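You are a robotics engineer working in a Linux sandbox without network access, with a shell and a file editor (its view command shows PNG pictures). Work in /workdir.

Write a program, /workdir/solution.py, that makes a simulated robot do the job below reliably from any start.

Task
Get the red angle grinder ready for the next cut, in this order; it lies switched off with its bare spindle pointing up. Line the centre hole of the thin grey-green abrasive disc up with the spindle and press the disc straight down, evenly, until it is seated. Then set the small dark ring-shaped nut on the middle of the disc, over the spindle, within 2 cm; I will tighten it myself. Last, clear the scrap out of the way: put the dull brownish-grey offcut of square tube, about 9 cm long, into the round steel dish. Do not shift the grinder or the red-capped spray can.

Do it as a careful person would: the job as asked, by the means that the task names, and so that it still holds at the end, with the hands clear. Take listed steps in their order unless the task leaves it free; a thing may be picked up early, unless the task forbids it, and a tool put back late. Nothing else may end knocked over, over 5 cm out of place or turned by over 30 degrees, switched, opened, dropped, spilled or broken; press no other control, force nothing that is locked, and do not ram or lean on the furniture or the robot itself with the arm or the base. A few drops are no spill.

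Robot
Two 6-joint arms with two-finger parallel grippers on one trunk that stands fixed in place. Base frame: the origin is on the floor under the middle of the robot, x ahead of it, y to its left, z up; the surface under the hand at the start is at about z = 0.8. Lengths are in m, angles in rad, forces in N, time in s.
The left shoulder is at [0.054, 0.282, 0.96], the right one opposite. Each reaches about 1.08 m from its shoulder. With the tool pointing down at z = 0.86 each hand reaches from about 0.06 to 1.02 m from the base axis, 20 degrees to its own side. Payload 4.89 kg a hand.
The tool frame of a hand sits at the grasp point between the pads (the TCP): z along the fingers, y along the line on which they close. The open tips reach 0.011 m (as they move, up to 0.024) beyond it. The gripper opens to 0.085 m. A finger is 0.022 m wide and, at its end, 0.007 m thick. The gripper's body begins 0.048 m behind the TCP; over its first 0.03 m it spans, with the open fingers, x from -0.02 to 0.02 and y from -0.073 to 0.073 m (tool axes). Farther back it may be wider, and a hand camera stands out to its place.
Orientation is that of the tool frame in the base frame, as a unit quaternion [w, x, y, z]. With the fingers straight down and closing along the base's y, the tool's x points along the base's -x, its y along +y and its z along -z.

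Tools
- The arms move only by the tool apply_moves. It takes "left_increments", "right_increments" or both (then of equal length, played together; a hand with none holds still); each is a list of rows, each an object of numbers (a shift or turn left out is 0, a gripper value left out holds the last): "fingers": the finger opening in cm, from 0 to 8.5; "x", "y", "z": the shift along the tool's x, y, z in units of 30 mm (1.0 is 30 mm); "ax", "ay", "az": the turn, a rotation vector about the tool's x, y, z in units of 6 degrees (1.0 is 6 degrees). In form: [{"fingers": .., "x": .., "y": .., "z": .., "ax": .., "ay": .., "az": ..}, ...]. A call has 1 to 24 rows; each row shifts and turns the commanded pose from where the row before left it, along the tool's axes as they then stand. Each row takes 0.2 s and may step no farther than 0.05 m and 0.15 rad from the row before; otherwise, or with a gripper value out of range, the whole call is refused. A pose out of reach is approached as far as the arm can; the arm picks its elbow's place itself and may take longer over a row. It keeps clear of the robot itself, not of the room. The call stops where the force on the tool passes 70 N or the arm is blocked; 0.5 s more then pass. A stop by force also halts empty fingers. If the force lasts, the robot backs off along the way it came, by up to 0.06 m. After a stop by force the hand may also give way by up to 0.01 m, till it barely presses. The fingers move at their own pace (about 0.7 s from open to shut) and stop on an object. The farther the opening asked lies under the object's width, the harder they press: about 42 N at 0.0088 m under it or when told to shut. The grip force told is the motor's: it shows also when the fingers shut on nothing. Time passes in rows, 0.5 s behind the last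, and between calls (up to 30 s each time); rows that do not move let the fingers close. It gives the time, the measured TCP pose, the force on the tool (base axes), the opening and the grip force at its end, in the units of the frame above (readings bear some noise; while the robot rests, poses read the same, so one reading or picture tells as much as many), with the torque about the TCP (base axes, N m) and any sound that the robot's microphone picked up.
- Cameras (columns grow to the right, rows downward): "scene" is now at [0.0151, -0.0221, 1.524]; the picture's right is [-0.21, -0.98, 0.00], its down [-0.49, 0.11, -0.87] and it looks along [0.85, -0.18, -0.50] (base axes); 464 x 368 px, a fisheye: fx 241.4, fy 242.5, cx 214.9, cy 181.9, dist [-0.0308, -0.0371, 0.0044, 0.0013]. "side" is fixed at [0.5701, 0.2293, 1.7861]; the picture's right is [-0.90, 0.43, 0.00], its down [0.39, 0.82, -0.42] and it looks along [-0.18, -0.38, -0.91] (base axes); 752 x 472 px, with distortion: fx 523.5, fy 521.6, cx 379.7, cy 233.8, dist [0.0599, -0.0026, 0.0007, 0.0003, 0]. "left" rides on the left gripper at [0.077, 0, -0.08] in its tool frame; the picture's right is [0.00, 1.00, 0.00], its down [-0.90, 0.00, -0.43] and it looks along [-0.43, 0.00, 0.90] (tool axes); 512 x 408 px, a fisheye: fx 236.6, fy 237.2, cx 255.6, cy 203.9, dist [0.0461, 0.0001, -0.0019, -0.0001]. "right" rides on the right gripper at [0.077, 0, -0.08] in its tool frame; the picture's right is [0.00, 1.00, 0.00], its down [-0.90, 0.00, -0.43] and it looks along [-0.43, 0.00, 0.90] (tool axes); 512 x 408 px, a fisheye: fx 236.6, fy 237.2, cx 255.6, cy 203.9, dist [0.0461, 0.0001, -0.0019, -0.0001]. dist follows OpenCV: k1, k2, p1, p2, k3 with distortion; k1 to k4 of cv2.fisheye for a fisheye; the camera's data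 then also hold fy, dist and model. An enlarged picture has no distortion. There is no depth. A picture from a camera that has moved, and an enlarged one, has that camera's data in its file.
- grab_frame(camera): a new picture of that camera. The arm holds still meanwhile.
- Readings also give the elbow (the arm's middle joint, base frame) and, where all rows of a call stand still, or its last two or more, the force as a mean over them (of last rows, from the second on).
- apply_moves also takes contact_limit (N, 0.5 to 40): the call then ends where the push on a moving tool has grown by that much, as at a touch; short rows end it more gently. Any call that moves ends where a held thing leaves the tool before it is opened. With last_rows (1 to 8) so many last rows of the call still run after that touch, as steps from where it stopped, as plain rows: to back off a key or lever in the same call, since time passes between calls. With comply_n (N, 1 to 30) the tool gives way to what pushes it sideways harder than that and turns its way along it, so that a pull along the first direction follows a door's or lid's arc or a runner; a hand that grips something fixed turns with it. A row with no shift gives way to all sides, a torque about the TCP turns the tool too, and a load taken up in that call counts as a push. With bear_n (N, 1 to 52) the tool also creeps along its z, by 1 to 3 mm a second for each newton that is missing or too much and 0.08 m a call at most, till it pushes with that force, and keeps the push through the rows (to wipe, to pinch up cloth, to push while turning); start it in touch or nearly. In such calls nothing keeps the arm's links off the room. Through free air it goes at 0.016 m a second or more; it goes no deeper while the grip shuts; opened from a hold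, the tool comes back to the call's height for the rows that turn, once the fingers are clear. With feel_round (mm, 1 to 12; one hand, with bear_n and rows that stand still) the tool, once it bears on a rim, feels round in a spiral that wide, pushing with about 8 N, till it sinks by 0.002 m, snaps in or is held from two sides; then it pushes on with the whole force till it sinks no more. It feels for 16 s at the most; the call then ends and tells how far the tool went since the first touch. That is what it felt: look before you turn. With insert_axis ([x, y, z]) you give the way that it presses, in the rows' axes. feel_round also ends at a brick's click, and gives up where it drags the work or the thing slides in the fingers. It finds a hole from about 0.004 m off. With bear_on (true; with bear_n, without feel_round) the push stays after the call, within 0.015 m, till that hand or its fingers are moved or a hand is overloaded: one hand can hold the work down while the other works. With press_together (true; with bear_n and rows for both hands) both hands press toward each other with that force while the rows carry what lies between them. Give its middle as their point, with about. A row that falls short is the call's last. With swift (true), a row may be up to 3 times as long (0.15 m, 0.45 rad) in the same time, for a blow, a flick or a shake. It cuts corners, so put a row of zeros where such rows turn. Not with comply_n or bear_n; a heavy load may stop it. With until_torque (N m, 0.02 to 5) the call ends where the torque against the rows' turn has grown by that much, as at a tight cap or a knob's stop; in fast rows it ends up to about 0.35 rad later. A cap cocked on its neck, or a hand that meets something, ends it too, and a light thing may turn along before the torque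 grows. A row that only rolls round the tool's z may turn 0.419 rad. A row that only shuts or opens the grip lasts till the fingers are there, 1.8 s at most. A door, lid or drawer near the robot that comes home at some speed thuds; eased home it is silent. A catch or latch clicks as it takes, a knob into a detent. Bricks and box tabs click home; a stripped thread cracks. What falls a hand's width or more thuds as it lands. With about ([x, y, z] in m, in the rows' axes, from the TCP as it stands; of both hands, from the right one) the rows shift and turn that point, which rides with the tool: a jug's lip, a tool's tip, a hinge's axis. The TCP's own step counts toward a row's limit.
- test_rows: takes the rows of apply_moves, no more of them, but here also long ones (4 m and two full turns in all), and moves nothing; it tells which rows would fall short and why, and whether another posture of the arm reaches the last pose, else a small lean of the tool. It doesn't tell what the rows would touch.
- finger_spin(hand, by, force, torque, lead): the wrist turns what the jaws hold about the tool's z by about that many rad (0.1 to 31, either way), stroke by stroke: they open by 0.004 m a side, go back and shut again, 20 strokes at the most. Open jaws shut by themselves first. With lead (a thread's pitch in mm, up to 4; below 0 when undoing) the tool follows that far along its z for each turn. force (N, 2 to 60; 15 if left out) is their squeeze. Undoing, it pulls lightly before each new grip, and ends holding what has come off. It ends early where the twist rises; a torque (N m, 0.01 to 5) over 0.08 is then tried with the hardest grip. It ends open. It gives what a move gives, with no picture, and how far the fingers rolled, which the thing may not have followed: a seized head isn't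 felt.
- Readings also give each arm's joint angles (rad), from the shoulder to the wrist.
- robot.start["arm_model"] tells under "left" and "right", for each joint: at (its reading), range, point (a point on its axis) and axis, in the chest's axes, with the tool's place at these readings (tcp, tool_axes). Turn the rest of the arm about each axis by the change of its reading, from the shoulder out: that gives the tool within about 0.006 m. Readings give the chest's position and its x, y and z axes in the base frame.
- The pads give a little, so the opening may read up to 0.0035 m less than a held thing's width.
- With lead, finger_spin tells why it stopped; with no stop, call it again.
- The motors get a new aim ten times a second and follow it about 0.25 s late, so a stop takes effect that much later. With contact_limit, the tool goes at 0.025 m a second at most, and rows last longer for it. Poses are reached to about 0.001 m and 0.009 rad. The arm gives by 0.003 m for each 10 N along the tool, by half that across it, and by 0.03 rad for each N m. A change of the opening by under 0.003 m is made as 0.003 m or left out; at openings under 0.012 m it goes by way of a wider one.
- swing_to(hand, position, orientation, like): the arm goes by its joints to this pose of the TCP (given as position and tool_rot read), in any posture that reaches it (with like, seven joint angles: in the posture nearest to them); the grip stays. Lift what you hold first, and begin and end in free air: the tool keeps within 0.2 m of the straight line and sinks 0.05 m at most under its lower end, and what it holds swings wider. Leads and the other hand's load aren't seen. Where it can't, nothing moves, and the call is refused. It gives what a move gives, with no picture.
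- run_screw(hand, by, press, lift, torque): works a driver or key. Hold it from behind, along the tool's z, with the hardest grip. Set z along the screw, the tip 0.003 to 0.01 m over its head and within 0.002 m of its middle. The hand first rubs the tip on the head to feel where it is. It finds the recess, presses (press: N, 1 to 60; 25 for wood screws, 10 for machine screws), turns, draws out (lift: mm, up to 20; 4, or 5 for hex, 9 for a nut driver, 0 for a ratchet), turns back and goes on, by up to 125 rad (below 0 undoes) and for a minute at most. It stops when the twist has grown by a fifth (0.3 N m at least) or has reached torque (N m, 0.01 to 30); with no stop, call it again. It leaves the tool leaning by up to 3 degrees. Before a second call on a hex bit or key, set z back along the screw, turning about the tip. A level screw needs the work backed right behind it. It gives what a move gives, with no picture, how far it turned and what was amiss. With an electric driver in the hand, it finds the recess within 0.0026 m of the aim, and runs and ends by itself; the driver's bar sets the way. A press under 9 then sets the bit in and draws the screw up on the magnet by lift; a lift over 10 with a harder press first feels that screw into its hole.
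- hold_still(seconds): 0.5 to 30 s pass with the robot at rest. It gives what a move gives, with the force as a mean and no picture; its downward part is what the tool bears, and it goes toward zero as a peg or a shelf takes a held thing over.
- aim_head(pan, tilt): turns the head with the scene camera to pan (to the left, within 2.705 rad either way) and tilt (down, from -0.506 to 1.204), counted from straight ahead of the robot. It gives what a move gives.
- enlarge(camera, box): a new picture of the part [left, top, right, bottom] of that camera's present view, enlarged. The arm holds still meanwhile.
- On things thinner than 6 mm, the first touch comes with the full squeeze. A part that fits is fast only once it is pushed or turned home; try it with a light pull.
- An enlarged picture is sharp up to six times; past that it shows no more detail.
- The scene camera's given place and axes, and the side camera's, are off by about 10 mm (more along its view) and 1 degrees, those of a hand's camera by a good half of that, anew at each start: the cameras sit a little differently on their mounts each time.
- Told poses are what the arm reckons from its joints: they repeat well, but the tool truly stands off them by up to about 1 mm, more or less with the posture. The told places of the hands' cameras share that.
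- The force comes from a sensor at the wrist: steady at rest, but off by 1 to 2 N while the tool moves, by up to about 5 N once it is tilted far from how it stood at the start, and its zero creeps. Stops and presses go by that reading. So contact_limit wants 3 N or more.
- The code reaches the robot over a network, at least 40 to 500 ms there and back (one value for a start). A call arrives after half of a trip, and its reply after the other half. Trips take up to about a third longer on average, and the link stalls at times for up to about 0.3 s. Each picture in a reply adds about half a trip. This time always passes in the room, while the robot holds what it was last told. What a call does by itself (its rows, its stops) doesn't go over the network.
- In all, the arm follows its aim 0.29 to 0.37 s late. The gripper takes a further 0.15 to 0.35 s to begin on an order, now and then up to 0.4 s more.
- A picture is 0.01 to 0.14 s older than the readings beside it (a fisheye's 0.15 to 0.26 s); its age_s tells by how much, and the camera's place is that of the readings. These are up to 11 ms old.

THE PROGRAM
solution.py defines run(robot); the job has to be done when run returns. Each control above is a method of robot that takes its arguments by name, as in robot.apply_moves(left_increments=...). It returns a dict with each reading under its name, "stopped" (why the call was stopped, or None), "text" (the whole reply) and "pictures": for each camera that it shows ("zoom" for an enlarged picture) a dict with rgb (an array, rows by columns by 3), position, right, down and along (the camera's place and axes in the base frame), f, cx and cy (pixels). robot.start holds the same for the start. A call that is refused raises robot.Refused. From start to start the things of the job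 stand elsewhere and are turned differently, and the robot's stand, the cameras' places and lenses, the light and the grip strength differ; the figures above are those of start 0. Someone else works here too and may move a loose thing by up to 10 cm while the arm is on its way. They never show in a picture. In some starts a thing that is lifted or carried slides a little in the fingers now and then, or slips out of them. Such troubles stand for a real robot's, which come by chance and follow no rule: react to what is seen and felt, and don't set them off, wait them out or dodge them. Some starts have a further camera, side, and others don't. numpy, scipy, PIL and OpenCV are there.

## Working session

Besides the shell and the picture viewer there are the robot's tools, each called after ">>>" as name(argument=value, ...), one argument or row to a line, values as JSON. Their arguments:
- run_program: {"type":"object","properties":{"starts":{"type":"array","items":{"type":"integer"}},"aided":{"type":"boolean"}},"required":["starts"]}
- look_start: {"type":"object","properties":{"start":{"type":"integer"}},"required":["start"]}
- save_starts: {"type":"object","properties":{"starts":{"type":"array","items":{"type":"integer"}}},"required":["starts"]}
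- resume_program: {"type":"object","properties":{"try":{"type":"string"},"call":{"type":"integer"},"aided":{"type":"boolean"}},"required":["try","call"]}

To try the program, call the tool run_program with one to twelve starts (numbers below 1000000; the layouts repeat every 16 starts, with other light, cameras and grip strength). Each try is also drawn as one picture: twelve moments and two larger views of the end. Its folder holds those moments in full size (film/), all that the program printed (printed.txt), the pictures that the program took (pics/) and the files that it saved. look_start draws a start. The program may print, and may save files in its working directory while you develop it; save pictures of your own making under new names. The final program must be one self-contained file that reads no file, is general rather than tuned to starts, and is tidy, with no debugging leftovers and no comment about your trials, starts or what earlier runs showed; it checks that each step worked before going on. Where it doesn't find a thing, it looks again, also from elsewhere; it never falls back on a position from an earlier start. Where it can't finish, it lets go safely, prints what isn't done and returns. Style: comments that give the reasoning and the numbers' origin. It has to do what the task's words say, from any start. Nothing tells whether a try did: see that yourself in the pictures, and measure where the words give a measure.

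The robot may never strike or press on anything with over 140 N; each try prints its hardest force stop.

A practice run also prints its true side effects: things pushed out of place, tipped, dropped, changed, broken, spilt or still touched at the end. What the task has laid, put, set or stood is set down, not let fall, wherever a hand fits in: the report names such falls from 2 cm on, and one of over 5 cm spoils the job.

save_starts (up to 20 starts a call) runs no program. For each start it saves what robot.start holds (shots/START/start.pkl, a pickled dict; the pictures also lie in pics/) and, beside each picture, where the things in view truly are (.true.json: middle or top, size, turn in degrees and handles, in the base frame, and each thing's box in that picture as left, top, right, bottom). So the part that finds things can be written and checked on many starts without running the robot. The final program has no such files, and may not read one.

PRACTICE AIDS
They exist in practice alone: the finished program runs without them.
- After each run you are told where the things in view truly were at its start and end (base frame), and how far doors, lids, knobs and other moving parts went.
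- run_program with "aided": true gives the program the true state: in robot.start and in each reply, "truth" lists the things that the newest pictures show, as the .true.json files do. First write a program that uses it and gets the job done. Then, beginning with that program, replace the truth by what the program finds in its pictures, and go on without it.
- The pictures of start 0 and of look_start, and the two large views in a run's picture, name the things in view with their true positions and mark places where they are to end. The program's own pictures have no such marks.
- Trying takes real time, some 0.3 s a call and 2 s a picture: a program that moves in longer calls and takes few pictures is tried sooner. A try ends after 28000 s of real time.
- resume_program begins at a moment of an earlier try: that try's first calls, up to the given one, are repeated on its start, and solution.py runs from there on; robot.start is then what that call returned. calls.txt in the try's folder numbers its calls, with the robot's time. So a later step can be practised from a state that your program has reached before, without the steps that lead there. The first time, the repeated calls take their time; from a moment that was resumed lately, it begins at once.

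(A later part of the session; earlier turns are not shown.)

```bash
cd /workdir && ls && wc -l src/*.py && cat build.sh && cat src/a_geom.py
```

```text
build.sh
dev
mont.py
pics
runs
shots
solution.py
src
src_v1
start0
summ.py
  104 src/a_geom.py
  125 src/b_vision.py
   70 src/c_cal.py
  107 src/d_things.py
  183 src/e_robot.py
  489 src/f_task.py
 1078 total
#!/bin/sh
cd /workdir; cat src/*.py > solution.py; [ "$1" = final ] || cat dev/debug.py >> solution.py; python3 -m pyflakes solution.py 2>/dev/null | head; python3 -c "import ast;ast.parse(open('/workdir/solution.py').read())"; wc -l solution.py
import re

import cv2
import numpy as np
from scipy.optimize import least_squares
from scipy.spatial.transform import Rotation

UP = np.array([0.0, 0.0, 1.0])
DOWN = np.diag([-1.0, 1.0, -1.0])   # fingers down, closing along the base's y


class Trouble(Exception):
    """A step can't be done."""


class Setback(Trouble):
    """A step went wrong in a way that a fresh attempt may mend."""


def turn(vector):
    return Rotation.from_rotvec(vector).as_matrix()


def flat(angle):
    return np.array([np.cos(angle), np.sin(angle), 0.0])


def at_height(point, z):
    return np.array([point[0], point[1], z])


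def apart(a, b):
    """The distance between two points as seen from above."""
    return np.hypot(a[0] - b[0], a[1] - b[1])


def down(yaw, lean=0.0):
    """Fingers down, with the camera on the side opposite to `yaw`; the wrist may `lean` that way."""
    return turn(yaw * UP) @ DOWN @ turn([0, -lean, 0])


def level(heading, dip=0.0):
    """Fingers pointing along `heading`, `dip` below the level, one above the other."""
    along = np.cos(dip) * flat(heading) - np.sin(dip) * UP
    across = flat(heading - np.pi / 2)
    return np.stack([across, np.cross(along, across), along], 1)


class View:
    """A picture with its camera. `mount` (shift and turn in the camera's own
    axes) is what has to be added to the told place to get the true one."""

    def __init__(self, picture, mount=None):
        self.picture = picture
        self.rgb = np.asarray(picture["rgb"], np.float32)
        self.focal = np.array([picture["f"], picture.get("fy", picture["f"])])
        self.middle = np.array([picture["cx"], picture["cy"]])
        self.dist = picture["dist"] if picture.get("model") == "fisheye" else None
        axes = np.array([picture["right"], picture["down"], picture["along"]]).T
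        self.told = np.array(picture["position"]), Rotation.from_matrix(axes).as_matrix()
        self.remount(np.zeros(6) if mount is None else mount)

    def remount(self, mount):
        place, axes = self.told
        self.place = place + axes @ mount[:3]
        self.axes = axes @ turn(mount[3:])

    def pixels(self, points):
        local = (np.asarray(points) - self.place) @ self.axes
        if self.dist is None:
            scale = 1 / np.maximum(local[..., 2], 1e-6)
        else:
            radius = np.maximum(np.hypot(local[..., 0], local[..., 1]), 1e-9)
            angle = np.arctan2(radius, local[..., 2])
            scale = angle * np.polyval([*self.dist[3::-1], 1.0], angle ** 2) / radius
        return local[..., :2] * scale[..., None] * self.focal + self.middle

    def sample(self, points):
        """The colours at a 2-d array of points, and which of them are in view."""
        uv = self.pixels(points).astype(np.float32)
        rows, columns = self.rgb.shape[:2]
        seen = (uv >= 0).all(-1) & (uv[..., 0] <= columns - 1) & (uv[..., 1] <= rows - 1)
        if self.dist is not None:
            # A whole picture has a dark rim from 1.05 rad outward, and the open
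            # fingers fill its lower part but for a strip between them.
            across, down = np.moveaxis((uv - self.middle) / self.focal, -1, 0)
            seen &= (np.hypot(across, down) < 1.05) & ((down < 0.1) | (np.abs(across) < 0.2) & (down < 0.5))
        colours = cv2.remap(self.rgb, uv[..., 0], uv[..., 1], cv2.INTER_CUBIC,
                            borderMode=cv2.BORDER_REPLICATE)
        return colours, seen


class Grid:
    """A level square of points; rows run along the base's x, columns along y."""

    def __init__(self, centre, half, step):
        self.step = step
        count = int(round(half / step))
        self.corner = np.asarray(centre, float) - [count * step, count * step, 0]
        self.points = self.at(*np.mgrid[:2 * count + 1, :2 * count + 1])

    def at(self, row, column):
        row, column = np.asarray(row, float), np.asarray(column, float)
        return self.corner + self.step * np.stack([row, column, 0 * row], -1)
```

```bash
cd /workdir && cat src/f_task.py
```

```text
# With the wrist flipped upward like this, a level right hand can work 8 cm over the bench.
WRIST_UP = [0.2, 0.3, 0.0, 2.0, 0.7, -1.0, 1.57]
DIP = np.radians(3)   # lifts the level hand's wrist by 15 mm, over the dish's rim
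PINCH = DISC_RADIUS + TIPS - 0.0125   # 12.5 mm of disc between the pads, 5 mm short of the can
STROKE = [{"az": 3.5}] * 14   # 294 degrees clockwise; a row of pure roll may turn 24
WOUND_UP = 2.69   # from this angle, a stroke fits into the wrist's range of 3.05 either way


class Job:
    def __init__(self, robot):
        self.link = Link(robot)
        self.left, self.right = self.hands = Hand(self.link, "left"), Hand(self.link, "right")
        self.bench = 0.8
        self.high = self.bench + 0.3      # from this height on, a hand passes over everything
        self.columns = np.zeros((0, 4))   # what must not be touched: x, y, top, radius
        self.seen = {}                    # the position and angle at which each thing was seen last
        self.first = {}                   # where the overview showed each thing
        self.overview, self.views = [], []
        self.spindle = None               # the middle of its top
        self.hub = None                   # the middle of the disc's top, once it is on the spindle
        self.disc_felt = None             # that top's height as the left fingertips feel it
        self.homes = {}                   # the hand's pose where each thing was first taken

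    # Looking

    def survey(self):
        views = {hand: [] for hand in self.hands}
        # Two overviews, then looks turned about each axis, which the calibration needs.
        for x, height, lean in ((0.68, 0.45, [0, 0, 0]), (0.44, 0.42, [0, 0, 0]), (0.52, 0.32, [0, 0, 1.3]),
                                (0.52, 0.32, [0, 0.35, 0]), (0.52, 0.32, [0, 0, -1.3]),
                                (0.52, 0.32, [0.35, 0, 0]), (0.52, 0.32, [-0.35, 0, 0])):
            self.link.play({hand: hand.rows([([x, 0.19 * hand.side, self.bench + height], turn(lean) @ DOWN)]) + STILL
                            for hand in self.hands})
            for hand in self.hands:
                views[hand].append(hand.look())
        heights = {}
        for hand in self.hands:
            hand.mount, heights[hand] = calibrate(views[hand], np.array([0.5, 0.19 * hand.side, self.bench]))
        self.bench = np.mean(list(heights.values()))
        for hand in self.hands:
            hand.lower_sight(heights[hand] - self.bench)
            for view in views[hand]:
                view.remount(hand.mount)

        self.overview = [views[hand][k] for k in range(4) for hand in self.hands]
        for thing in (DISC, Grinder, NUT, OFFCUT, DISH):
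            # The disc lies so high that only the overviews show it whole.
            found = thing.find(self.overview[:4] if thing is DISC else self.overview,
                               np.array([0.55, 0.0, self.bench]), 0.4)
            if found:
                self.seen[thing], self.first[thing] = found, found[0]
        disc, _ = self.seen.get(DISC) or self.seek(self.right, DISC)
        spindle, _ = self.seen.get(Grinder) or self.seek(self.left, Grinder)
        self.high = max(disc[2], spindle[2]) + 0.085   # a level hand reaches 0.073 down

    def seek(self, hand, thing):
        """Looks for a thing where it was seen last, then from all over the hand's side of the bench."""
        spots = [[x, y * hand.side] for y in (0.0, 0.28) for x in (0.42, 0.66)]
        self.rise(hand)
        for spot in ([self.seen[thing][0]] if thing in self.seen else []) + spots:
            centre, self.views = at_height(spot, self.bench), []
            for ahead, aside in ((0.03, 0.06), (0.12, 0.0), (0.03, -0.06)):
                eye = centre + [ahead, aside, 0.42 if thing is DISC else 0.3]
                hand.play(hand.rows([(eye, DOWN)]) + STILL)
                self.views.append(hand.look())
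            found = thing.find(self.views, centre, 0.22, self.overview, self.first.get(thing))
            if found:
                self.seen[thing] = found
                return found
        raise Trouble(f"the {thing.name} is nowhere to be seen")

    def recall(self, hand, thing):
        """Where the survey saw a thing. That serves once; a further attempt looks for it anew."""
        found = self.seen.get(thing) or self.seek(hand, thing)
        del self.seen[thing]
        return found

    def close_views(self, radius):
        """The spindle from both sides, which gives heights, and last from straight above."""
        views = []
        for aside in (0.07, -0.07, 0.0):
            self.travel(self.left, self.spindle + [EYE, aside, 0.09], 0)
            views.append(self.left.look(self.spindle - 0.005 * UP, radius))
        return views

    # Moving

    def avoid(self, tops, radius):
        self.columns = np.r_[self.columns, [[*top, radius] for top in tops]]

    def rise(self, hand):
        if hand.position[2] > self.high - 0.005:
            return
        if hand.points_down and abs(hand.axes[2, 0]) > 0.2:
            # A leaning hand reaches in under the disc; it backs out along its fingers and straightens up.
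            hand.move(hand.position - 0.09 * hand.axes[:, 2], down(hand.yaw), 0.02)
        hand.move(at_height(hand.position, self.high))

    def travel(self, hand, target, yaw, step=0.04):
        """Takes a downward hand to `target`: low, or over the can where that is in the way."""
        low = max(target[2], hand.position[2])
        for z in (low, max(low, self.high)):
            way = list(zip(np.linspace(at_height(hand.position, z), at_height(target, z), 9),
                           map(down, np.linspace(hand.yaw, yaw, 9))))
            if not any(crowding(*pose, hand.reading("opening"), self.columns) for pose in way):
                break
        hand.follow(way[::4] + [(target, down(yaw))], step)

    def park(self, hand):
        self.rise(hand)
        place = np.array([0.52, 0.3 * hand.side, self.high + 0.03])
        if hand.points_down:
            self.travel(hand, place, 0)
        else:
            hand.move(place, level(np.radians(35)))

    def set_right_wrist(self, downward):
        """The right hand changes its posture high up, as it strays by up to 0.2 m on the way."""
        right = self.right
        if right.points_down != downward:
            right.move([0.55, -0.28, self.high + 0.135])
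            if downward:
                right.swing(right.position, DOWN, self.link.robot.start["right_joint angles"])
            else:
                right.swing(right.position, level(np.radians(35)), WRIST_UP)

    def heading_to(self, point):
        """The heading at which the level right hand has most room at the rim of a disc at `point`.
        From 40 degrees beyond the bearing from the shoulder on, the wrist nears its singular posture."""
        bearing = self.right.bearing(point)
        columns = clutter(self.overview, at_height(point, self.bench), 0.36)
        columns = columns[np.linalg.norm(columns[:, :2] - point[:2], axis=1) > 0.07]

        def cost(beyond):
            axes = level(bearing + beyond, DIP)
            return crowding(point - PINCH * axes[:, 2], axes, 0.016, columns) + 3 * abs(beyond - np.radians(25))
        return bearing + min(np.radians(np.arange(10, 41, 5)), key=cost)

    def pick(self, hand, thing, position, angle, yaws, offset=np.zeros(3), lean=0.0):
        """Takes a thing whose top is at `position` and whose middle lies `offset` from that.
        It is looked at twice more on the way down, since someone may move it."""
        thick, opening = thing.heights[0], thing.width + 0.014
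        columns = clutter(self.views, at_height(position, self.bench), 0.16)
        local = (columns[:, :2] - (position + offset)[:2]) @ turn(angle * UP)[:2, :2]
        own = (np.abs(local) < np.array([thing.length, thing.width]) / 2 + 0.007).all(1)
        columns = np.r_[columns[~own], self.columns]
        columns = columns[columns[:, 2] > position[2] - thick + 0.004]   # not what it lies on
        # The wrist turns 3.05 rad either way.
        yaws = [yaw for yaw in yaws if max(abs(yaw), abs(yaw - hand.bearing(position)) + 0.15) < 3.05]

        def pose(yaw, short=0.0):
            """The fingertips beside the thing's foot, or so far `short` of that. Leaning, they
            stand on their outer edges, which have to be 5 mm from the thing's middle."""
            axes = down(yaw, lean)
            tips = position + offset - thick * UP + np.sin(lean) * (FINGER / 2 * UP + 0.014 * flat(yaw))
            return tips - (TIPS + short) * axes[:, 2], axes

        yaw = min(yaws, key=lambda yaw: crowding(*pose(yaw), opening, columns) + 0.1 * abs(yaw))
        hand.fingers(opening)
        self.travel(hand, pose(yaw, 0.1)[0], yaw)
        # On the bench the fingers go on till they touch it, since they feel its height better than
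        # the cameras see it. The faster steps before that need a higher limit.
        on_bench = position[2] - thick < self.bench + 0.005
        for short in (thick + 0.02, thick + 0.008):
            view = hand.look(position, 0.6 * thing.length)
            position, angle = pinpoint([view], thing.name, thing.outline, position, angle)
            touched = hand.feel(*pose(yaw, short), limit=7, step=0.005)
            if touched:
                break
        if touched or hand.feel(*pose(yaw, -0.008 if on_bench else 0)):
            error = position[2] - thick - hand.tips
            if -error > thick / 2:
                middle = at_height(hand.position + TIPS * hand.axes[:, 2], hand.tips)
                self.avoid([middle + side * opening / 2 * hand.axes[:, 1] for side in (-1, 1)], 0.005)
                raise Setback(f"the fingers met something beside the {thing.name}")
            position = position - error * UP
            if on_bench and abs(error) < 0.004:
                self.bench -= error
                for each in self.hands:
                    each.lower_sight(error)
        hand.move(*pose(yaw))
        hand.grip(thing, position)
        if not lean:
            self.homes.setdefault(thing, (hand.position, hand.axes))

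    def put_back(self, hand):
        """Sets what a hand holds down where it was first taken."""
        position, axes = self.homes[hand.load]
        self.rise(hand)
        hand.follow([(at_height(position, self.high), axes), (position + 0.02 * UP, axes)], 0.02)
        self.set_down(hand, position[2])

    def set_down(self, hand, z):
        """Lowers the hand till what it holds touches down, at `z` at the latest, and lets go."""
        hand.lower(z - 0.002, step=0.002)
        self.seen[hand.load] = hand.held, hand.yaw
        hand.fingers(hand.load.width + 0.012)

    # The disc

    @property
    def seated(self):
        """The disc snaps onto the flange, and pops when it comes off again."""
        return re.findall("snap|pop", " ".join(self.link.sounds))[-1:] == ["snap"]

    def take_disc(self):
        left, right = self.hands
        disc, _ = self.recall(left, DISC)
        self.avoid([disc], CAN_RADIUS)
        self.travel(left, disc + [0.06, 0.17, 0.17], 0)
        axes = level(self.heading_to(disc))
        self.set_right_wrist(downward=False)
        right.fingers(0.02)
        waiting = disc - (PINCH + 0.04) * axes[:, 2]
        right.follow([(at_height(waiting, self.high), axes), (waiting, axes)])
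        disc, _ = pinpoint([left.look(disc, 0.07)], "disc", DISC.outline, disc, loose=0.001)
        right.move(disc - PINCH * axes[:, 2], axes, 0.01)
        right.grip(DISC, disc + DISC_THICK / 2 * UP)
        self.homes.setdefault(DISC, (right.position, axes))
        right.move(at_height(right.position, self.high), axes, 0.015)

    def put_disc_on_spindle(self):
        left, right = self.hands
        self.spindle, to_body = self.recall(left, Grinder)
        views = self.close_views(0.02)
        self.spindle, _ = pinpoint(views, "spindle", SPINDLE.outline, self.spindle, loose=0.004)
        flange, _, _ = fit(views[-1:], FLANGE, self.spindle - (SPINDLE_OVER_DISC + DISC_THICK) * UP, span=0.0015)
        self.avoid([self.spindle], 0.005)
        self.avoid([flange + DISC_THICK * UP], DISC_RADIUS)
        self.avoid([flange + far * flat(to_body) - 0.005 * UP for far in np.arange(0, 0.26, 0.025)], 0.035)

        axes = level(self.heading_to(flange), DIP)
        aside = self.spindle + [EYE, 0.18, 0.1]
        self.travel(left, aside, 0)
        hover = self.spindle + 0.015 * UP - PINCH * axes[:, 2]
        right.follow([(at_height(hover, self.high), axes), (hover, axes)], 0.02)
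        left.move(self.spindle + [EYE, 0, 0.1], DOWN)   # its camera looks straight through the hole
        right.held, _ = pinpoint([left.look(right.held, 0.075)], "disc", DISC.outline, right.held, within=0.02, loose=0.002)
        # The hole has 3 mm of play on the spindle, but only 1 mm on the boss at its foot.
        for height, play in ((right.held[2], 0.0012), (flange[2] + 0.007, 0.0006)):
            if right.lower(right.position[2] + height - right.held[2]):
                raise Setback("the disc has caught on the spindle")
            for _ in range(4):
                right.held, _ = pinpoint([left.look(right.held, 0.02)], "disc", HUB, right.held)
                if apart(right.held, flange) < play:
                    break
                right.settle(right.position + at_height(flange - right.held, 0), axes, 0.8 * play)
        right.lower(right.position[2] + flange[2] + DISC_THICK / 2 - right.held[2])
        right.fingers(0.016)
        self.hub = flange + DISC_THICK * UP
        right.move(right.position - 0.025 * axes[:, 2], axes, 0.005)
        left.move(aside, DOWN)
        self.park(right)

    def press_disc(self, opening, force, slide=np.zeros(3)):
        """Two fingertips, one each side of the spindle, press the disc down evenly."""
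        left = self.left
        left.fingers(opening)
        above = self.hub + (TIPS + 0.007) * UP
        self.travel(left, above + 0.03 * UP, 0)
        left.move(above, DOWN, 0.01)
        left.settle(above, DOWN, 0.001)
        if not left.lower(above[2] - 0.013, limit=4):
            raise Setback("the fingers do not feel the disc")
        self.hub = at_height(self.hub, left.tips)
        self.disc_felt = left.bear(force)
        if not self.seated and np.linalg.norm(slide) > 0.0004:
            # A disc that rides on the boss is slid to the middle, and 1 mm on, under a light push.
            beyond = left.position + slide * (1 + 0.001 / np.linalg.norm(slide))
            self.disc_felt = left.bear(6, left.rows([(beyond, left.axes)], 0.0005))
        left.move(above + 0.03 * UP, DOWN, 0.01)

    def fit_disc(self):
        if self.hub is None:
            if not self.right.load:
                self.take_disc()
            self.put_disc_on_spindle()
        # The push starts light, as from about 20 N on it could shift the grinder.
        for force in (8, 10, 13, 16):
            self.travel(self.left, self.spindle + [EYE, 0, 0.09], 0)
            view = self.left.look(self.hub, 0.02)
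            self.hub, _ = pinpoint([view], "disc", HUB, self.hub)
            top, _ = pinpoint([view], "spindle", SPINDLE.outline, self.spindle)
            self.press_disc(0.02, force, at_height(top - self.hub, 0))
            if self.seated:
                return
        raise Trouble("the disc does not snap onto its seat")

    # The nut

    def nut_on_disc(self):
        """Where the nut's top is, if it lies on the disc or sits on the spindle."""
        views = self.close_views(0.07)
        self.hub = at_height(pinpoint(views, "disc", DISC.outline, self.hub, within=0.02)[0], self.hub[2])
        heights = self.hub[2] + NUT_THICK + np.arange(0, 0.012, 0.002)
        score, nut, _ = search(views, rings(NUT.width / 2), self.hub, DISC_RADIUS, 0.0008, heights)[0]
        return fit(views, NUT.outline, nut, 0, 0.002, 0.003)[0] if score > 0.25 else None

    def take_nut(self, on_disc):
        """Takes the nut, level in the fingers: from its place `on_disc` or, with None, from the bench."""
        left = self.left
        yaws = np.radians(np.arange(-170, 171, 10))
        if on_disc is not None:
            self.pick(left, NUT, on_disc, 0, yaws)
            if apart(on_disc, self.hub) > NUT.width / 2 + 0.008:
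                return
            self.put_back(left)   # it may have leant on the spindle; on the bench it lies flat again
        nut, _ = self.seek(left, NUT)
        # At the disc's height an upright hand needs 28 mm beside the rim; one that leans draws the nut out.
        if apart(nut, self.hub) < DISC_RADIUS + 0.028:
            self.pick(left, NUT, nut, 0, yaws, lean=np.radians(25))
            left.move(left.position + 0.004 * UP - 0.05 * flat(left.yaw), step=0.01)
            self.set_down(left, left.position[2] - 0.004)
            nut, _ = self.seek(left, NUT)
        self.pick(left, NUT, nut, 0, yaws)

    def brake(self):
        """The spindle would turn along with the nut, so a fingertip bears lightly on the disc's rim."""
        right = self.right
        axes = level(self.heading_to(self.hub), DIP)
        right.fingers(0)
        rest = self.hub + 0.012 * UP - 0.066 * axes[:, 2]
        outside = rest + 0.015 * UP - 0.06 * axes[:, 2]   # it comes down clear of the left hand
        right.follow([(at_height(outside, self.high), axes), (outside, axes)])
        right.follow([(rest + 0.015 * UP, axes), (rest + 0.005 * UP, axes)], 0.01)
        if not right.lower(rest[2] - 0.011):
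            raise Setback("the right hand does not feel the disc")
        right.bear(2.5, bear_on=True)

    def sight_nut(self, guess, **options):
        return pinpoint([self.left.look(guess, 0.022)], "nut", NUT.outline, guess, **options)[0]

    def start_nut(self):
        """Sets the held nut on the spindle. Gives where its top is if the thread holds it up, else None."""
        left = self.left
        yaw = np.radians(140)   # the wrist is wound up, ready for a stroke
        axes = down(yaw)
        # The hand stands 3 cm beyond the spindle, so that its camera sees the hub past the nut.
        hover = self.hub + (SPINDLE_OVER_DISC + TIPS + 0.02) * UP + 0.03 * flat(yaw)
        self.travel(left, hover, yaw, 0.03)
        self.brake()
        views = []
        for aside in (0.02, -0.02):
            left.move(hover + aside * axes[:, 1], axes, 0.02)
            views.append(left.look(self.hub, 0.02))
        hub, _ = pinpoint(views, "disc", HUB, self.hub, loose=0.002)
        resting = hub + (SPINDLE_OVER_DISC + NUT_THICK) * UP   # the nut's top when it lies on the spindle's
        left.move(left.position + resting + 0.004 * UP - left.held, axes, 0.01)
        # The bore finds the spindle from about 1 mm off. A nut that sits askew shows less of its outline.
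        for ahead in (0, 0.001, -0.001):
            nut = left.held = self.sight_nut(left.held, loose=0.001, share=0.65)
            left.settle(left.position + resting + 0.003 * UP + ahead * axes[:, 0] - nut, axes, 0.0004)
            left.lower(self.disc_felt + TIPS - 0.003)
            if left.tips < self.disc_felt + 0.003:
                return None   # it has slid right down
            left.bear(3, STROKE)
            nut = self.sight_nut(left.held, loose=0.002)
            # On the thread it is now 2.8 mm lower; where the picture leaves a doubt, a light pull tells.
            if nut[2] < resting[2] - 0.0015 or left.feel(left.position + 0.006 * UP, limit=4):
                return nut
            left.roll(WOUND_UP - left.wrist)
        raise Setback("the nut does not go onto the spindle")

    def run_nut_down(self, nut):
        """The thread holds the nut 9 mm off the disc, so it is spun down. Two fingertips on its top
        do that: they slip before they could tighten it or drag the grinder, as a grip would."""
        left = self.left
        left.fingers(0.018)
        gaps = []
        while len(gaps) < 4 or gaps[-4] - gaps[-1] > 0.001:
            left.roll(WOUND_UP - left.wrist)
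            left.settle(nut + (TIPS + 0.003) * UP, down(left.yaw), 0.0008)
            if not left.lower(left.position[2] - 0.008):
                raise Setback("the fingers do not feel the nut")
            gaps.append(left.bear(5, STROKE) - self.disc_felt - NUT_THICK)
            left.move(left.position + 0.03 * UP, step=0.015)
            # A free stroke gains 1.2 mm.
            if len(gaps) > 1 and gaps[-1] < 0.0012 and gaps[-2] - gaps[-1] < 0.0006:
                return
            nut = self.sight_nut(nut, within=0.005, loose=0.002)
        raise Setback("the nut does not go down the thread")

    def fit_nut(self):
        left = self.left
        if left.load:
            self.put_back(left)   # it may have slid in the fingers
        nut = self.nut_on_disc() if NUT in self.homes else None
        if nut is not None and apart(nut, self.hub) < 0.003:
            self.travel(left, nut + (TIPS + 0.015) * UP, 0)
            self.brake()
        else:
            self.take_nut(nut)
            nut = self.start_nut()
            left.fingers(NUT.width + 0.008)
            left.move(left.position + 0.015 * UP, step=0.01)
        if nut is not None:
            self.run_nut_down(nut)
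        self.withdraw()
        if not self.seated:
            self.press_disc(0.04, 10)
        nut = self.nut_on_disc()
        if nut is None or apart(nut, self.hub) > 0.003 or nut[2] - self.hub[2] > NUT_THICK + 0.004 or not self.seated:
            raise Setback("the nut does not lie on the seated disc")
        self.park(left)

    # The offcut

    def offcut_offset(self, position, angle):
        """The offcut's middle lies 1 cm from that of its top, toward the mitred end."""
        def warmth(way):
            beyond = at_height(position, self.bench) + np.linspace(0.044, 0.054, 8)[None, :, None] * way
            return np.ma.median(against_bench(self.views, beyond, at_height(position, self.bench))[..., 1])
        return 0.0105 * min(flat(angle), -flat(angle), key=warmth)

    def clear_offcut(self):
        right = self.right
        self.set_right_wrist(downward=True)
        dish, _ = self.seek(right, DISH)
        if not right.load:
            position, angle = self.seek(right, OFFCUT)
            if apart(position, dish) < DISH_RADIUS / 2:   # it has fallen in, and is to be set down properly
                position = at_height(position, self.bench + OFFCUT.heights[1])
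            yaws = angle + np.pi * np.arange(-2, 3)
            self.pick(right, OFFCUT, position, angle, yaws, self.offcut_offset(position, angle))
        yaw = right.yaw
        self.travel(right, dish + (TIPS + 0.04) * UP, yaw, 0.03)
        dish, _ = pinpoint([right.look(dish, 0.1)], "dish", DISH.outline, dish)
        right.move(dish + (TIPS + 0.02) * UP, down(yaw), 0.01)
        floor = self.bench + DISH_FLOOR
        # The rim is 28 mm over the floor; an offcut that has slid in the fingers touches up to 18 mm early.
        if not right.lower(floor + TIPS - 0.006, step=0.002) or right.tips > floor + 0.018:
            self.put_back(right)
            raise Setback("the offcut does not come to rest on the dish's floor")
        top = at_height(right.held, floor + OFFCUT.heights[0])
        right.fingers(OFFCUT.width + 0.012)
        right.move(right.position + 0.1 * UP, step=0.02)
        view = right.look(dish, 0.1)
        pinpoint([view], "dish", DISH.outline, dish)
        pinpoint([view], "offcut", OFFCUT.outline, top, yaw, within=0.02)
        self.park(right)

    # Setbacks

    def withdraw(self):
        """Takes both hands up and away; the left one first, as it may stand over the right one."""
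        left, right = self.hands
        for hand in self.hands:
            if not hand.load and hand.points_down and hand.position[2] < self.high - 0.005:
                hand.fingers(max(hand.reading("opening"), 0.04))
        self.park(left)
        if not right.points_down and not right.load and right.position[2] < self.high - 0.005:
            right.move(right.position + 0.002 * UP - 0.03 * right.axes[:, 2], step=0.005)
        self.park(right)

    def persist(self, step):
        for attempt in range(8):
            try:
                if attempt:
                    self.withdraw()
                return step()
            except Setback as setback:
                print(f"Setback: {setback}.")
        raise Trouble("it went wrong time after time")

    def let_go(self):
        for hand in self.hands:
            if hand.load:
                self.put_back(hand)
        self.withdraw()


def run(robot):
    job = Job(robot)
    steps = [(job.survey, "finding the things"), (job.fit_disc, "seating the disc"),
             (job.fit_nut, "setting the nut on the disc"), (job.clear_offcut, "putting the offcut into the dish")]
    while steps:
        try:
            job.persist(steps[0][0])
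        except (Trouble, robot.Refused) as trouble:
            print(f"Giving up: {trouble}. Not done: {', '.join(name for _, name in steps)}.")
            try:
                job.persist(job.let_go)
            except (Trouble, robot.Refused) as further:
                print(f"The hands could not be taken clear: {further}.")
            return
        del steps[0]
    print("The disc is seated, the nut lies loose on it, and the offcut is in the dish.")
```

```bash
cd /workdir && cat src/b_vision.py src/c_cal.py src/d_things.py
```

```text
def rings(*radii):
    """An outline of circles about one centre: points and their normals, as complex numbers."""
    normals = np.exp(2j * np.pi * np.arange(72) / 72)
    return np.concatenate([r * normals for r in radii]), np.tile(normals, len(radii))


def rectangle(length, width):
    along, across = np.linspace(-0.45, 0.45, 36) * length, np.linspace(-0.35, 0.35, 12) * width
    points = np.r_[along + 0.5j * width, 0.5 * length + 1j * across]
    normals = np.r_[np.full(36, 1j), np.ones(12)]
    return np.r_[points, -points], np.r_[normals, -normals]


def in_plane(z):
    return np.stack([z.real, z.imag, 0 * z.real], -1)


def tones(colours):
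    """Brightness, warmth (red over blue) and greenness, as logarithms, so that
    exposure and colour cast only add a constant."""
    red, green, blue = np.moveaxis(np.log(np.maximum(colours, 0) + 8), -1, 0)
    return np.stack([(red + green + blue) / 3, red - blue, green - (red + blue) / 2], -1)


# Shadows change the brightness alone, so a change of hue says more about an outline.
EDGE_WEIGHTS = np.array([1.0, 1.5, 1.5], np.float32)


def edge_field(views, grid):
    """Per grid point, the direction of the edge there (as a doubled angle, so
    that dark-to-light equals light-to-dark) times its clearness from 0 to 1.
    It is a mean over the views: only edges at the grid's height coincide."""
    total, count = 0, 0
    for view in views:
        colours, seen = view.sample(grid.points)
        if seen.sum() < 100:
            continue
        smooth = cv2.GaussianBlur(tones(colours) * EDGE_WEIGHTS, (0, 0), 1.0)
        rows, columns = np.gradient(smooth, axis=(0, 1))
        energy = (rows ** 2 + columns ** 2).sum(-1)
        field = ((rows + 1j * columns) ** 2).sum(-1) / (energy + 6 * np.median(energy[seen]) + 1e-7)
        total, count = total + field * seen, count + seen
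    return total / (count + 0.3) + np.zeros(grid.points.shape[:2])


def search(views, outline, centre, half, step, heights, angles=(0.0,)):
    """The places (score, position, angle) where a level outline fits best, best first."""
    points, normals = outline
    reach = int(np.abs(points).max() / step) + 2
    best = None
    for z in heights:
        grid = Grid(at_height(centre, z), half + reach * step, step)
        field = edge_field(views, grid)
        for angle in angles:
            cells = np.round(points * np.exp(1j * angle) / step) + reach * (1 + 1j)
            kernel = np.zeros((2 * reach + 1,) * 2, complex)
            np.add.at(kernel, (cells.real.astype(int), cells.imag.astype(int)),
                      (normals * np.exp(1j * angle)) ** 2 / len(points))
            score = sum(cv2.filter2D(np.float32(part(field)), -1, np.float32(part(kernel)))
                        for part in (np.real, np.imag))[reach:-reach, reach:-reach]
            now = np.stack([score, 0 * score + z, 0 * score + angle])
            best = now if best is None else np.where(score > best[0], now, best)
    peaks = np.argwhere(best[0] >= cv2.dilate(best[0], np.ones((reach | 1,) * 2)))
    peaks = sorted(peaks, key=lambda cell: -best[0][tuple(cell)])[:30]
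    return [(best[0, r, c], at_height(grid.at(r + reach, c + reach), best[1, r, c]), best[2, r, c])
            for r, c in peaks]


def fit(views, outline, position, angle=0.0, span=0.004, loose=0.0):
    """Fits a level outline to the edges within `span` of it. `loose` is how far
    its height may be off. Gives position, angle and the share of it that was seen."""
    points, normals = outline
    start = np.r_[position, angle]
    pose, prior = start.copy(), np.array([1.0, 1.0, loose + 1e-6, 0.3])

    def placed(pose):
        spin = np.exp(1j * pose[3])
        return pose[:3] + in_plane(points * spin), in_plane(normals * spin)

    for reach in (span, span / 2, span / 3):
        where, out = placed(pose)
        offsets = np.linspace(-1.3, 1.3, 41) * reach
        edges = []
        for view in views:
            # Three neighbouring lines across the edge, to even out the grain.
            colours, seen = zip(*(view.sample(where[:, None] + offsets[:, None] * out[:, None]
                                              + side * reach * np.cross(UP, out)[:, None])
                                  for side in (-0.2, 0, 0.2)))
            smooth = cv2.GaussianBlur(tones(np.mean(colours, 0)) * EDGE_WEIGHTS, (13, 1), 2.0)
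            slope = np.linalg.norm(np.gradient(smooth, axis=1), axis=-1)
            peak = (slope * np.exp(-0.5 * (offsets / reach) ** 2))[:, 2:-2].argmax(1) + 2
            index = np.arange(len(peak))
            for _ in range(2):
                peak += (slope[index, peak + 1] > slope[index, peak]) & (peak < 38)
                peak -= (slope[index, peak - 1] > slope[index, peak]) & (peak > 2)
            before, top, after = (slope[index, peak + k] for k in (-1, 0, 1))
            good = seen[1].all(1) & (top >= before) & (top > after)
            shift = offsets[peak] + (offsets[1] - offsets[0]) * 0.5 * (before - after) / (before - 2 * top + after - 1e-9)
            edges += [(i, view.place, where[i] + shift[i] * out[i] - view.place) for i in index[good]]
        if len(edges) < 12:
            return pose[:3], pose[3], 0.0
        index, places, rays = map(np.array, zip(*edges))

        def misses(pose):
            where, out = placed(pose)
            hits = places + rays * ((pose[2] - places[:, 2]) / rays[:, 2])[:, None]
            return ((hits - where[index]) * out[index]).sum(1)

        pose = least_squares(lambda p: np.r_[misses(p) / (0.15 * reach), 0.5 * (p - start) / prior],
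                             pose, loss="cauchy", x_scale=[0.001, 0.001, 0.001, 0.02]).x
    return pose[:3], pose[3], (np.abs(misses(pose)) < span / 8).sum() / (len(points) * len(views))


def against_bench(views, points, bench):
    """Per view, the tones at a 2-d array of points less the bench's own (the
    median of what the view shows round `bench`); nan where they are out of view."""
    around, result = Grid(bench, 0.25, 0.01).points, []
    for view in views:
        colours, seen = view.sample(around)
        usual = np.median(tones(colours[seen]), 0) if seen.any() else np.nan
        colours, seen = view.sample(points)
        result.append(np.where(seen[..., None], tones(colours) - usual, np.nan))
    return np.ma.masked_invalid(result)


def texture(view, grid):
    """The view's picture of the grid's plane with the shading taken out, and its usable part."""
    colours, seen = view.sample(grid.points)
    grey = tones(colours)[..., 0]
    grey = cv2.GaussianBlur(grey, (0, 0), 1.0) - cv2.GaussianBlur(grey, (0, 0), 6)
    grey /= np.sqrt(cv2.GaussianBlur(grey * grey, (0, 0), 8) + 1e-4)
    return np.uint8(np.clip(128 + 45 * grey, 0, 255)), cv2.erode(np.uint8(seen), np.ones((21, 21)))


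def tracks(views, centre):
    """Spots on the bench that three or more views show: per spot and view, where
    its ray meets the plane through `centre` (nan where it is not seen)."""
    grid = Grid(centre, 0.33, 0.0015)
    textures, patch, found = [texture(view, grid) for view in views], (21, 21), []
    for first, mask in textures:
        spots = cv2.goodFeaturesToTrack(first, 150, 0.05, 14, mask=mask, blockSize=9)
        if spots is None:
            continue
        places = np.full((len(spots), len(views), 3), np.nan)
        for k, (second, usable) in enumerate(textures):
            there, forth, _ = cv2.calcOpticalFlowPyrLK(first, second, spots, None, winSize=patch, maxLevel=2)
            home, back, _ = cv2.calcOpticalFlowPyrLK(second, first, there, None, winSize=patch, maxLevel=2)
            columns, rows = np.clip(np.round(there[:, 0]).astype(int), 0, len(first) - 1).T
            returned = np.linalg.norm(home - spots, axis=-1)[:, 0] < 0.5
            for i in np.flatnonzero(forth[:, 0] & back[:, 0] & usable[rows, columns] & returned):
                patches = (cv2.getRectSubPix(image, patch, tuple(map(float, at[i, 0])))
                           for image, at in ((first, spots), (second, there)))
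                if cv2.matchTemplate(*patches, cv2.TM_CCOEFF_NORMED)[0, 0] > 0.6:
                    places[i, k] = grid.at(there[i, 0, 1], there[i, 0, 0])
        found.append(places[np.isfinite(places[..., 0]).sum(1) >= 3])
    return np.concatenate(found)


def calibrate(views, centre):
    """Finds how one hand's camera truly sits (it is told only to about 6 mm and
    0.01 rad): the mount at which the rays to each spot meet. Gives the mount
    and the height of the bench, the level that most spots share."""
    mount = np.zeros(6)
    for _ in range(2):
        places = tracks(views, centre)
        if len(places) < 40:
            raise Trouble("the bench shows too little to calibrate a hand's camera")
        shown = np.isfinite(places[..., 0])
        rays = np.stack([(np.nan_to_num(places[:, k]) - view.place) @ view.axes for k, view in enumerate(views)], 1)
        rays /= np.linalg.norm(rays, axis=-1, keepdims=True)

        def meet(mount):
            for view in views:
                view.remount(mount)
            aims = np.stack([rays[:, k] @ view.axes.T for k, view in enumerate(views)], 1)
            eyes = np.array([view.place for view in views])
            across = (np.eye(3) - aims[..., None] * aims[..., None, :]) * shown[..., None, None]
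            spots = np.linalg.solve(across.sum(1), np.einsum("nkij,kj->ni", across, eyes)[..., None])[..., 0]
            to = spots[:, None] - eyes
            return spots, np.cross(to / np.linalg.norm(to, axis=-1, keepdims=True), aims) * shown[..., None]

        # False matches are weighed down by degrees, to a miss of a quarter pixel (0.001 rad).
        weights = np.ones(len(places))
        for allowed in (0.008, 0.004, 0.002, 0.001, 0.001):
            mount = least_squares(lambda m: np.r_[(meet(m)[1] * weights[:, None, None])[shown].ravel() / 0.001,
                                                  m[:3] / 0.006, m[3:] / 0.01],
                                  mount, x_scale=0.001, max_nfev=3).x
            spots, misses = meet(mount)
            weights = 1 / (1 + (misses ** 2).sum((1, 2)) / (2 * shown.sum(1) - 3) / allowed ** 2)
        heights = spots[weights > 0.5, 2]
        alike = np.abs(heights[:, None] - heights) < 0.002
        centre = at_height(centre, np.median(heights[alike[alike.sum(1).argmax()]]))
    return mount, centre[2]


class Thing:
    """How a thing looks from above: the outline of its top, the heights over the bench at which
    that may lie, the `least` score it must reach, and the tones of `face` against the rusty bench.
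    Brightness depends on gloss and shade, so it gets far more `room` than hue."""

    def __init__(self, name, outline, heights, step, face, tone,
                 room=(0.45, 0.12, 0.05), least=0.33, angles=(0.0,), size=(0.0, 0.0)):
        self.name, self.outline, self.heights, self.step = name, outline, np.array(heights), step
        self.face, self.tone, self.room, self.least, self.angles = face[0], np.array(tone), room, least, angles
        self.length, self.width = size

    def find(self, views, centre, half, earlier=(), then=None):
        """Its position and angle within `half` of `centre` (a point of the bench), or None.
        If `earlier` views showed it at `then`, whatever else they show of its outline is a look-alike."""
        places = search(views, self.outline, centre, half, self.step, centre[2] + self.heights, self.angles)
        for score, position, angle in places:
            face = position + in_plane(self.face * np.exp(1j * angle))[None]
            tone = np.ma.median(against_bench(views, face, centre).reshape(-1, 3), 0).filled(np.inf)
            if score < self.least or not (np.abs(tone - self.tone) < self.room).all():
                continue
            if then is not None and apart(position, then) > 0.03:
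                before = search(earlier, self.outline, position, 0.004, self.step, [position[2]], [angle])[0][0]
                if before > score / 3:
                    continue
            return fit(views, self.outline, position, angle, 2.5 * self.step, np.ptp(self.heights) / 4)[:2]
        return None


def pinpoint(views, name, outline, guess, angle=0.0, within=0.008, loose=0.0, share=0.0):
    """Where close views show an outline, or at least this `share` of it, `within` some mm of `guess`."""
    score, position, angle = search(views, outline, guess, within, 0.0006, [guess[2]], [angle])[0]
    position, angle, seen = fit(views, outline, position, angle, 0.002, loose)
    # Bare bench and scratches score up to about 0.2.
    if score < 0.22 or seen < share or np.abs(position - guess).max() > within:
        raise Setback(f"the {name} is not where it was")
    return position, angle


# Sizes as the hand cameras measure them; the disc's are printed on it (102 x 16).
DISC_RADIUS, DISC_THICK = 0.051, 0.0024
NUT_THICK, PITCH = 0.0075, 0.0015   # an M10 thread
SPINDLE_OVER_DISC, LEAD_IN = 0.0107, 0.0016   # a loose nut sinks onto the spindle by the lead-in
DISH_RADIUS, DISH_HEIGHT, DISH_FLOOR = 0.075, 0.042, 0.014
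CAN_RADIUS = 0.033

DISC = Thing("disc", rings(DISC_RADIUS), np.arange(0, 0.26, 0.006), 0.003, rings(0.045), (0.09, -0.40, 0.09),
             size=(2 * DISC_RADIUS, DISC_THICK))
HUB = rings(0.008, 0.0125)     # the hole and the metal ring round it
FLANGE = rings(0.0148)         # the face that the disc lies on
SPINDLE = Thing("spindle", rings(0.005), np.arange(0.07, 0.11, 0.005), 0.0015, rings(0.002), (0.35, -0.30, 0.06))
NUT = Thing("nut", rings(0.016, 0.0053), [NUT_THICK], 0.0015, rings(0.011), (-0.15, -0.32, 0.06),
            size=(0.032, 0.032))
# One end is mitred, so the offcut's top is shorter than its 9 cm. Any one straight edge scores up to 0.38.
OFFCUT = Thing("offcut", rectangle(0.07, 0.021), [0.02, 0.02 + DISH_FLOOR], 0.0015, rectangle(0.04, 0.01),
               (0.15, -0.15, 0.015), least=0.48, angles=np.radians(np.arange(0, 180, 6)), size=(0.092, 0.022))
# What mirrors the lamps may take nearly any tone, and has to show a clearer outline instead.
DISH = Thing("dish", rings(DISH_RADIUS - 0.001), [DISH_HEIGHT], 0.002, rings(0.04), (0.35, -0.16, 0.03),
             room=(np.inf, 0.3, 0.15), least=0.42)


class Grinder:
    """The grinder's spindle is too small to be told from all else on the bench,
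    so it is sought only beyond the two ends of the long red body."""
    name = "grinder's spindle"

    @staticmethod
    def find(views, centre, half, earlier=(), then=None):
        grid = Grid(centre + 0.05 * UP, half, 0.004)
        tone = np.ma.median(against_bench(views, grid.points, centre), 0).filled(0)
        count, labels = cv2.connectedComponents(np.uint8((tone[..., 1] > 0.25) & (tone[..., 2] < -0.2)))
        for body in sorted((grid.points[labels == k] for k in range(1, count)), key=len, reverse=True)[:2]:
            middle = body.mean(0)
            axis = np.linalg.svd(body - middle, full_matrices=False)[2][0]
            along = (body - middle) @ axis
            if np.ptp(along) < 0.1:
                continue
            for end in (along.max() + 0.06, along.min() - 0.06):
                found = SPINDLE.find(views, at_height(middle + end * axis, centre[2]), 0.045)
                if found:
                    to_body = middle - found[0]
                    return found[0], np.arctan2(to_body[1], to_body[0])
        return None


def clutter(views, centre, half):
    """Columns (x, y, top, radius) where nearly all views show something other than
    the bench. Their heights are unknown; 4 cm covers the tubes and hand tools."""
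    grid = Grid(centre + 0.01 * UP, half, 0.005)
    odd = (np.abs(against_bench(views, grid.points, centre)[..., 1]) > 0.17).mean(0).filled(0) > 0.7
    return np.array([[x, y, centre[2] + 0.04, 0.003] for x, y, _ in grid.points[odd]]).reshape(-1, 4)


def crowding(position, axes, opening, columns):
    """How badly a hand at this pose crowds the columns: 0 with 15 mm of room all round."""
    pad = opening / 2 + 0.003
    balls = np.array([[0, side * y, z, radius] for side in (-1, 1) for y, z, radius in
                      ((pad, 0.014, 0.011), (pad, -0.008, 0.012), (0.04, -0.035, 0.02), (0.053, -0.065, 0.021))]
                     + [[0.082, 0, -0.10, 0.026], [-0.045, 0, -0.105, 0.03]]   # the camera, and a box opposite
                     + [[0.054, 0, -0.049, 0.01]]                              # its line of sight to the tips
                     + [[0, 0, z, 0.042] for z in np.arange(-0.10, -0.3, -0.03)])
    centres = position + balls[:, :3] @ axes.T
    aside = np.linalg.norm(centres[:, None, :2] - columns[:, :2], axis=-1) - columns[:, 3]
    above = centres[:, None, 2] - columns[:, 2]
    room = np.hypot(np.maximum(aside, 0), np.maximum(above, 0)) - balls[:, 3:]
    return (np.maximum(1 - room / 0.015, 0) ** 2 * (columns[:, 3] / 0.003) ** 2).sum()
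```

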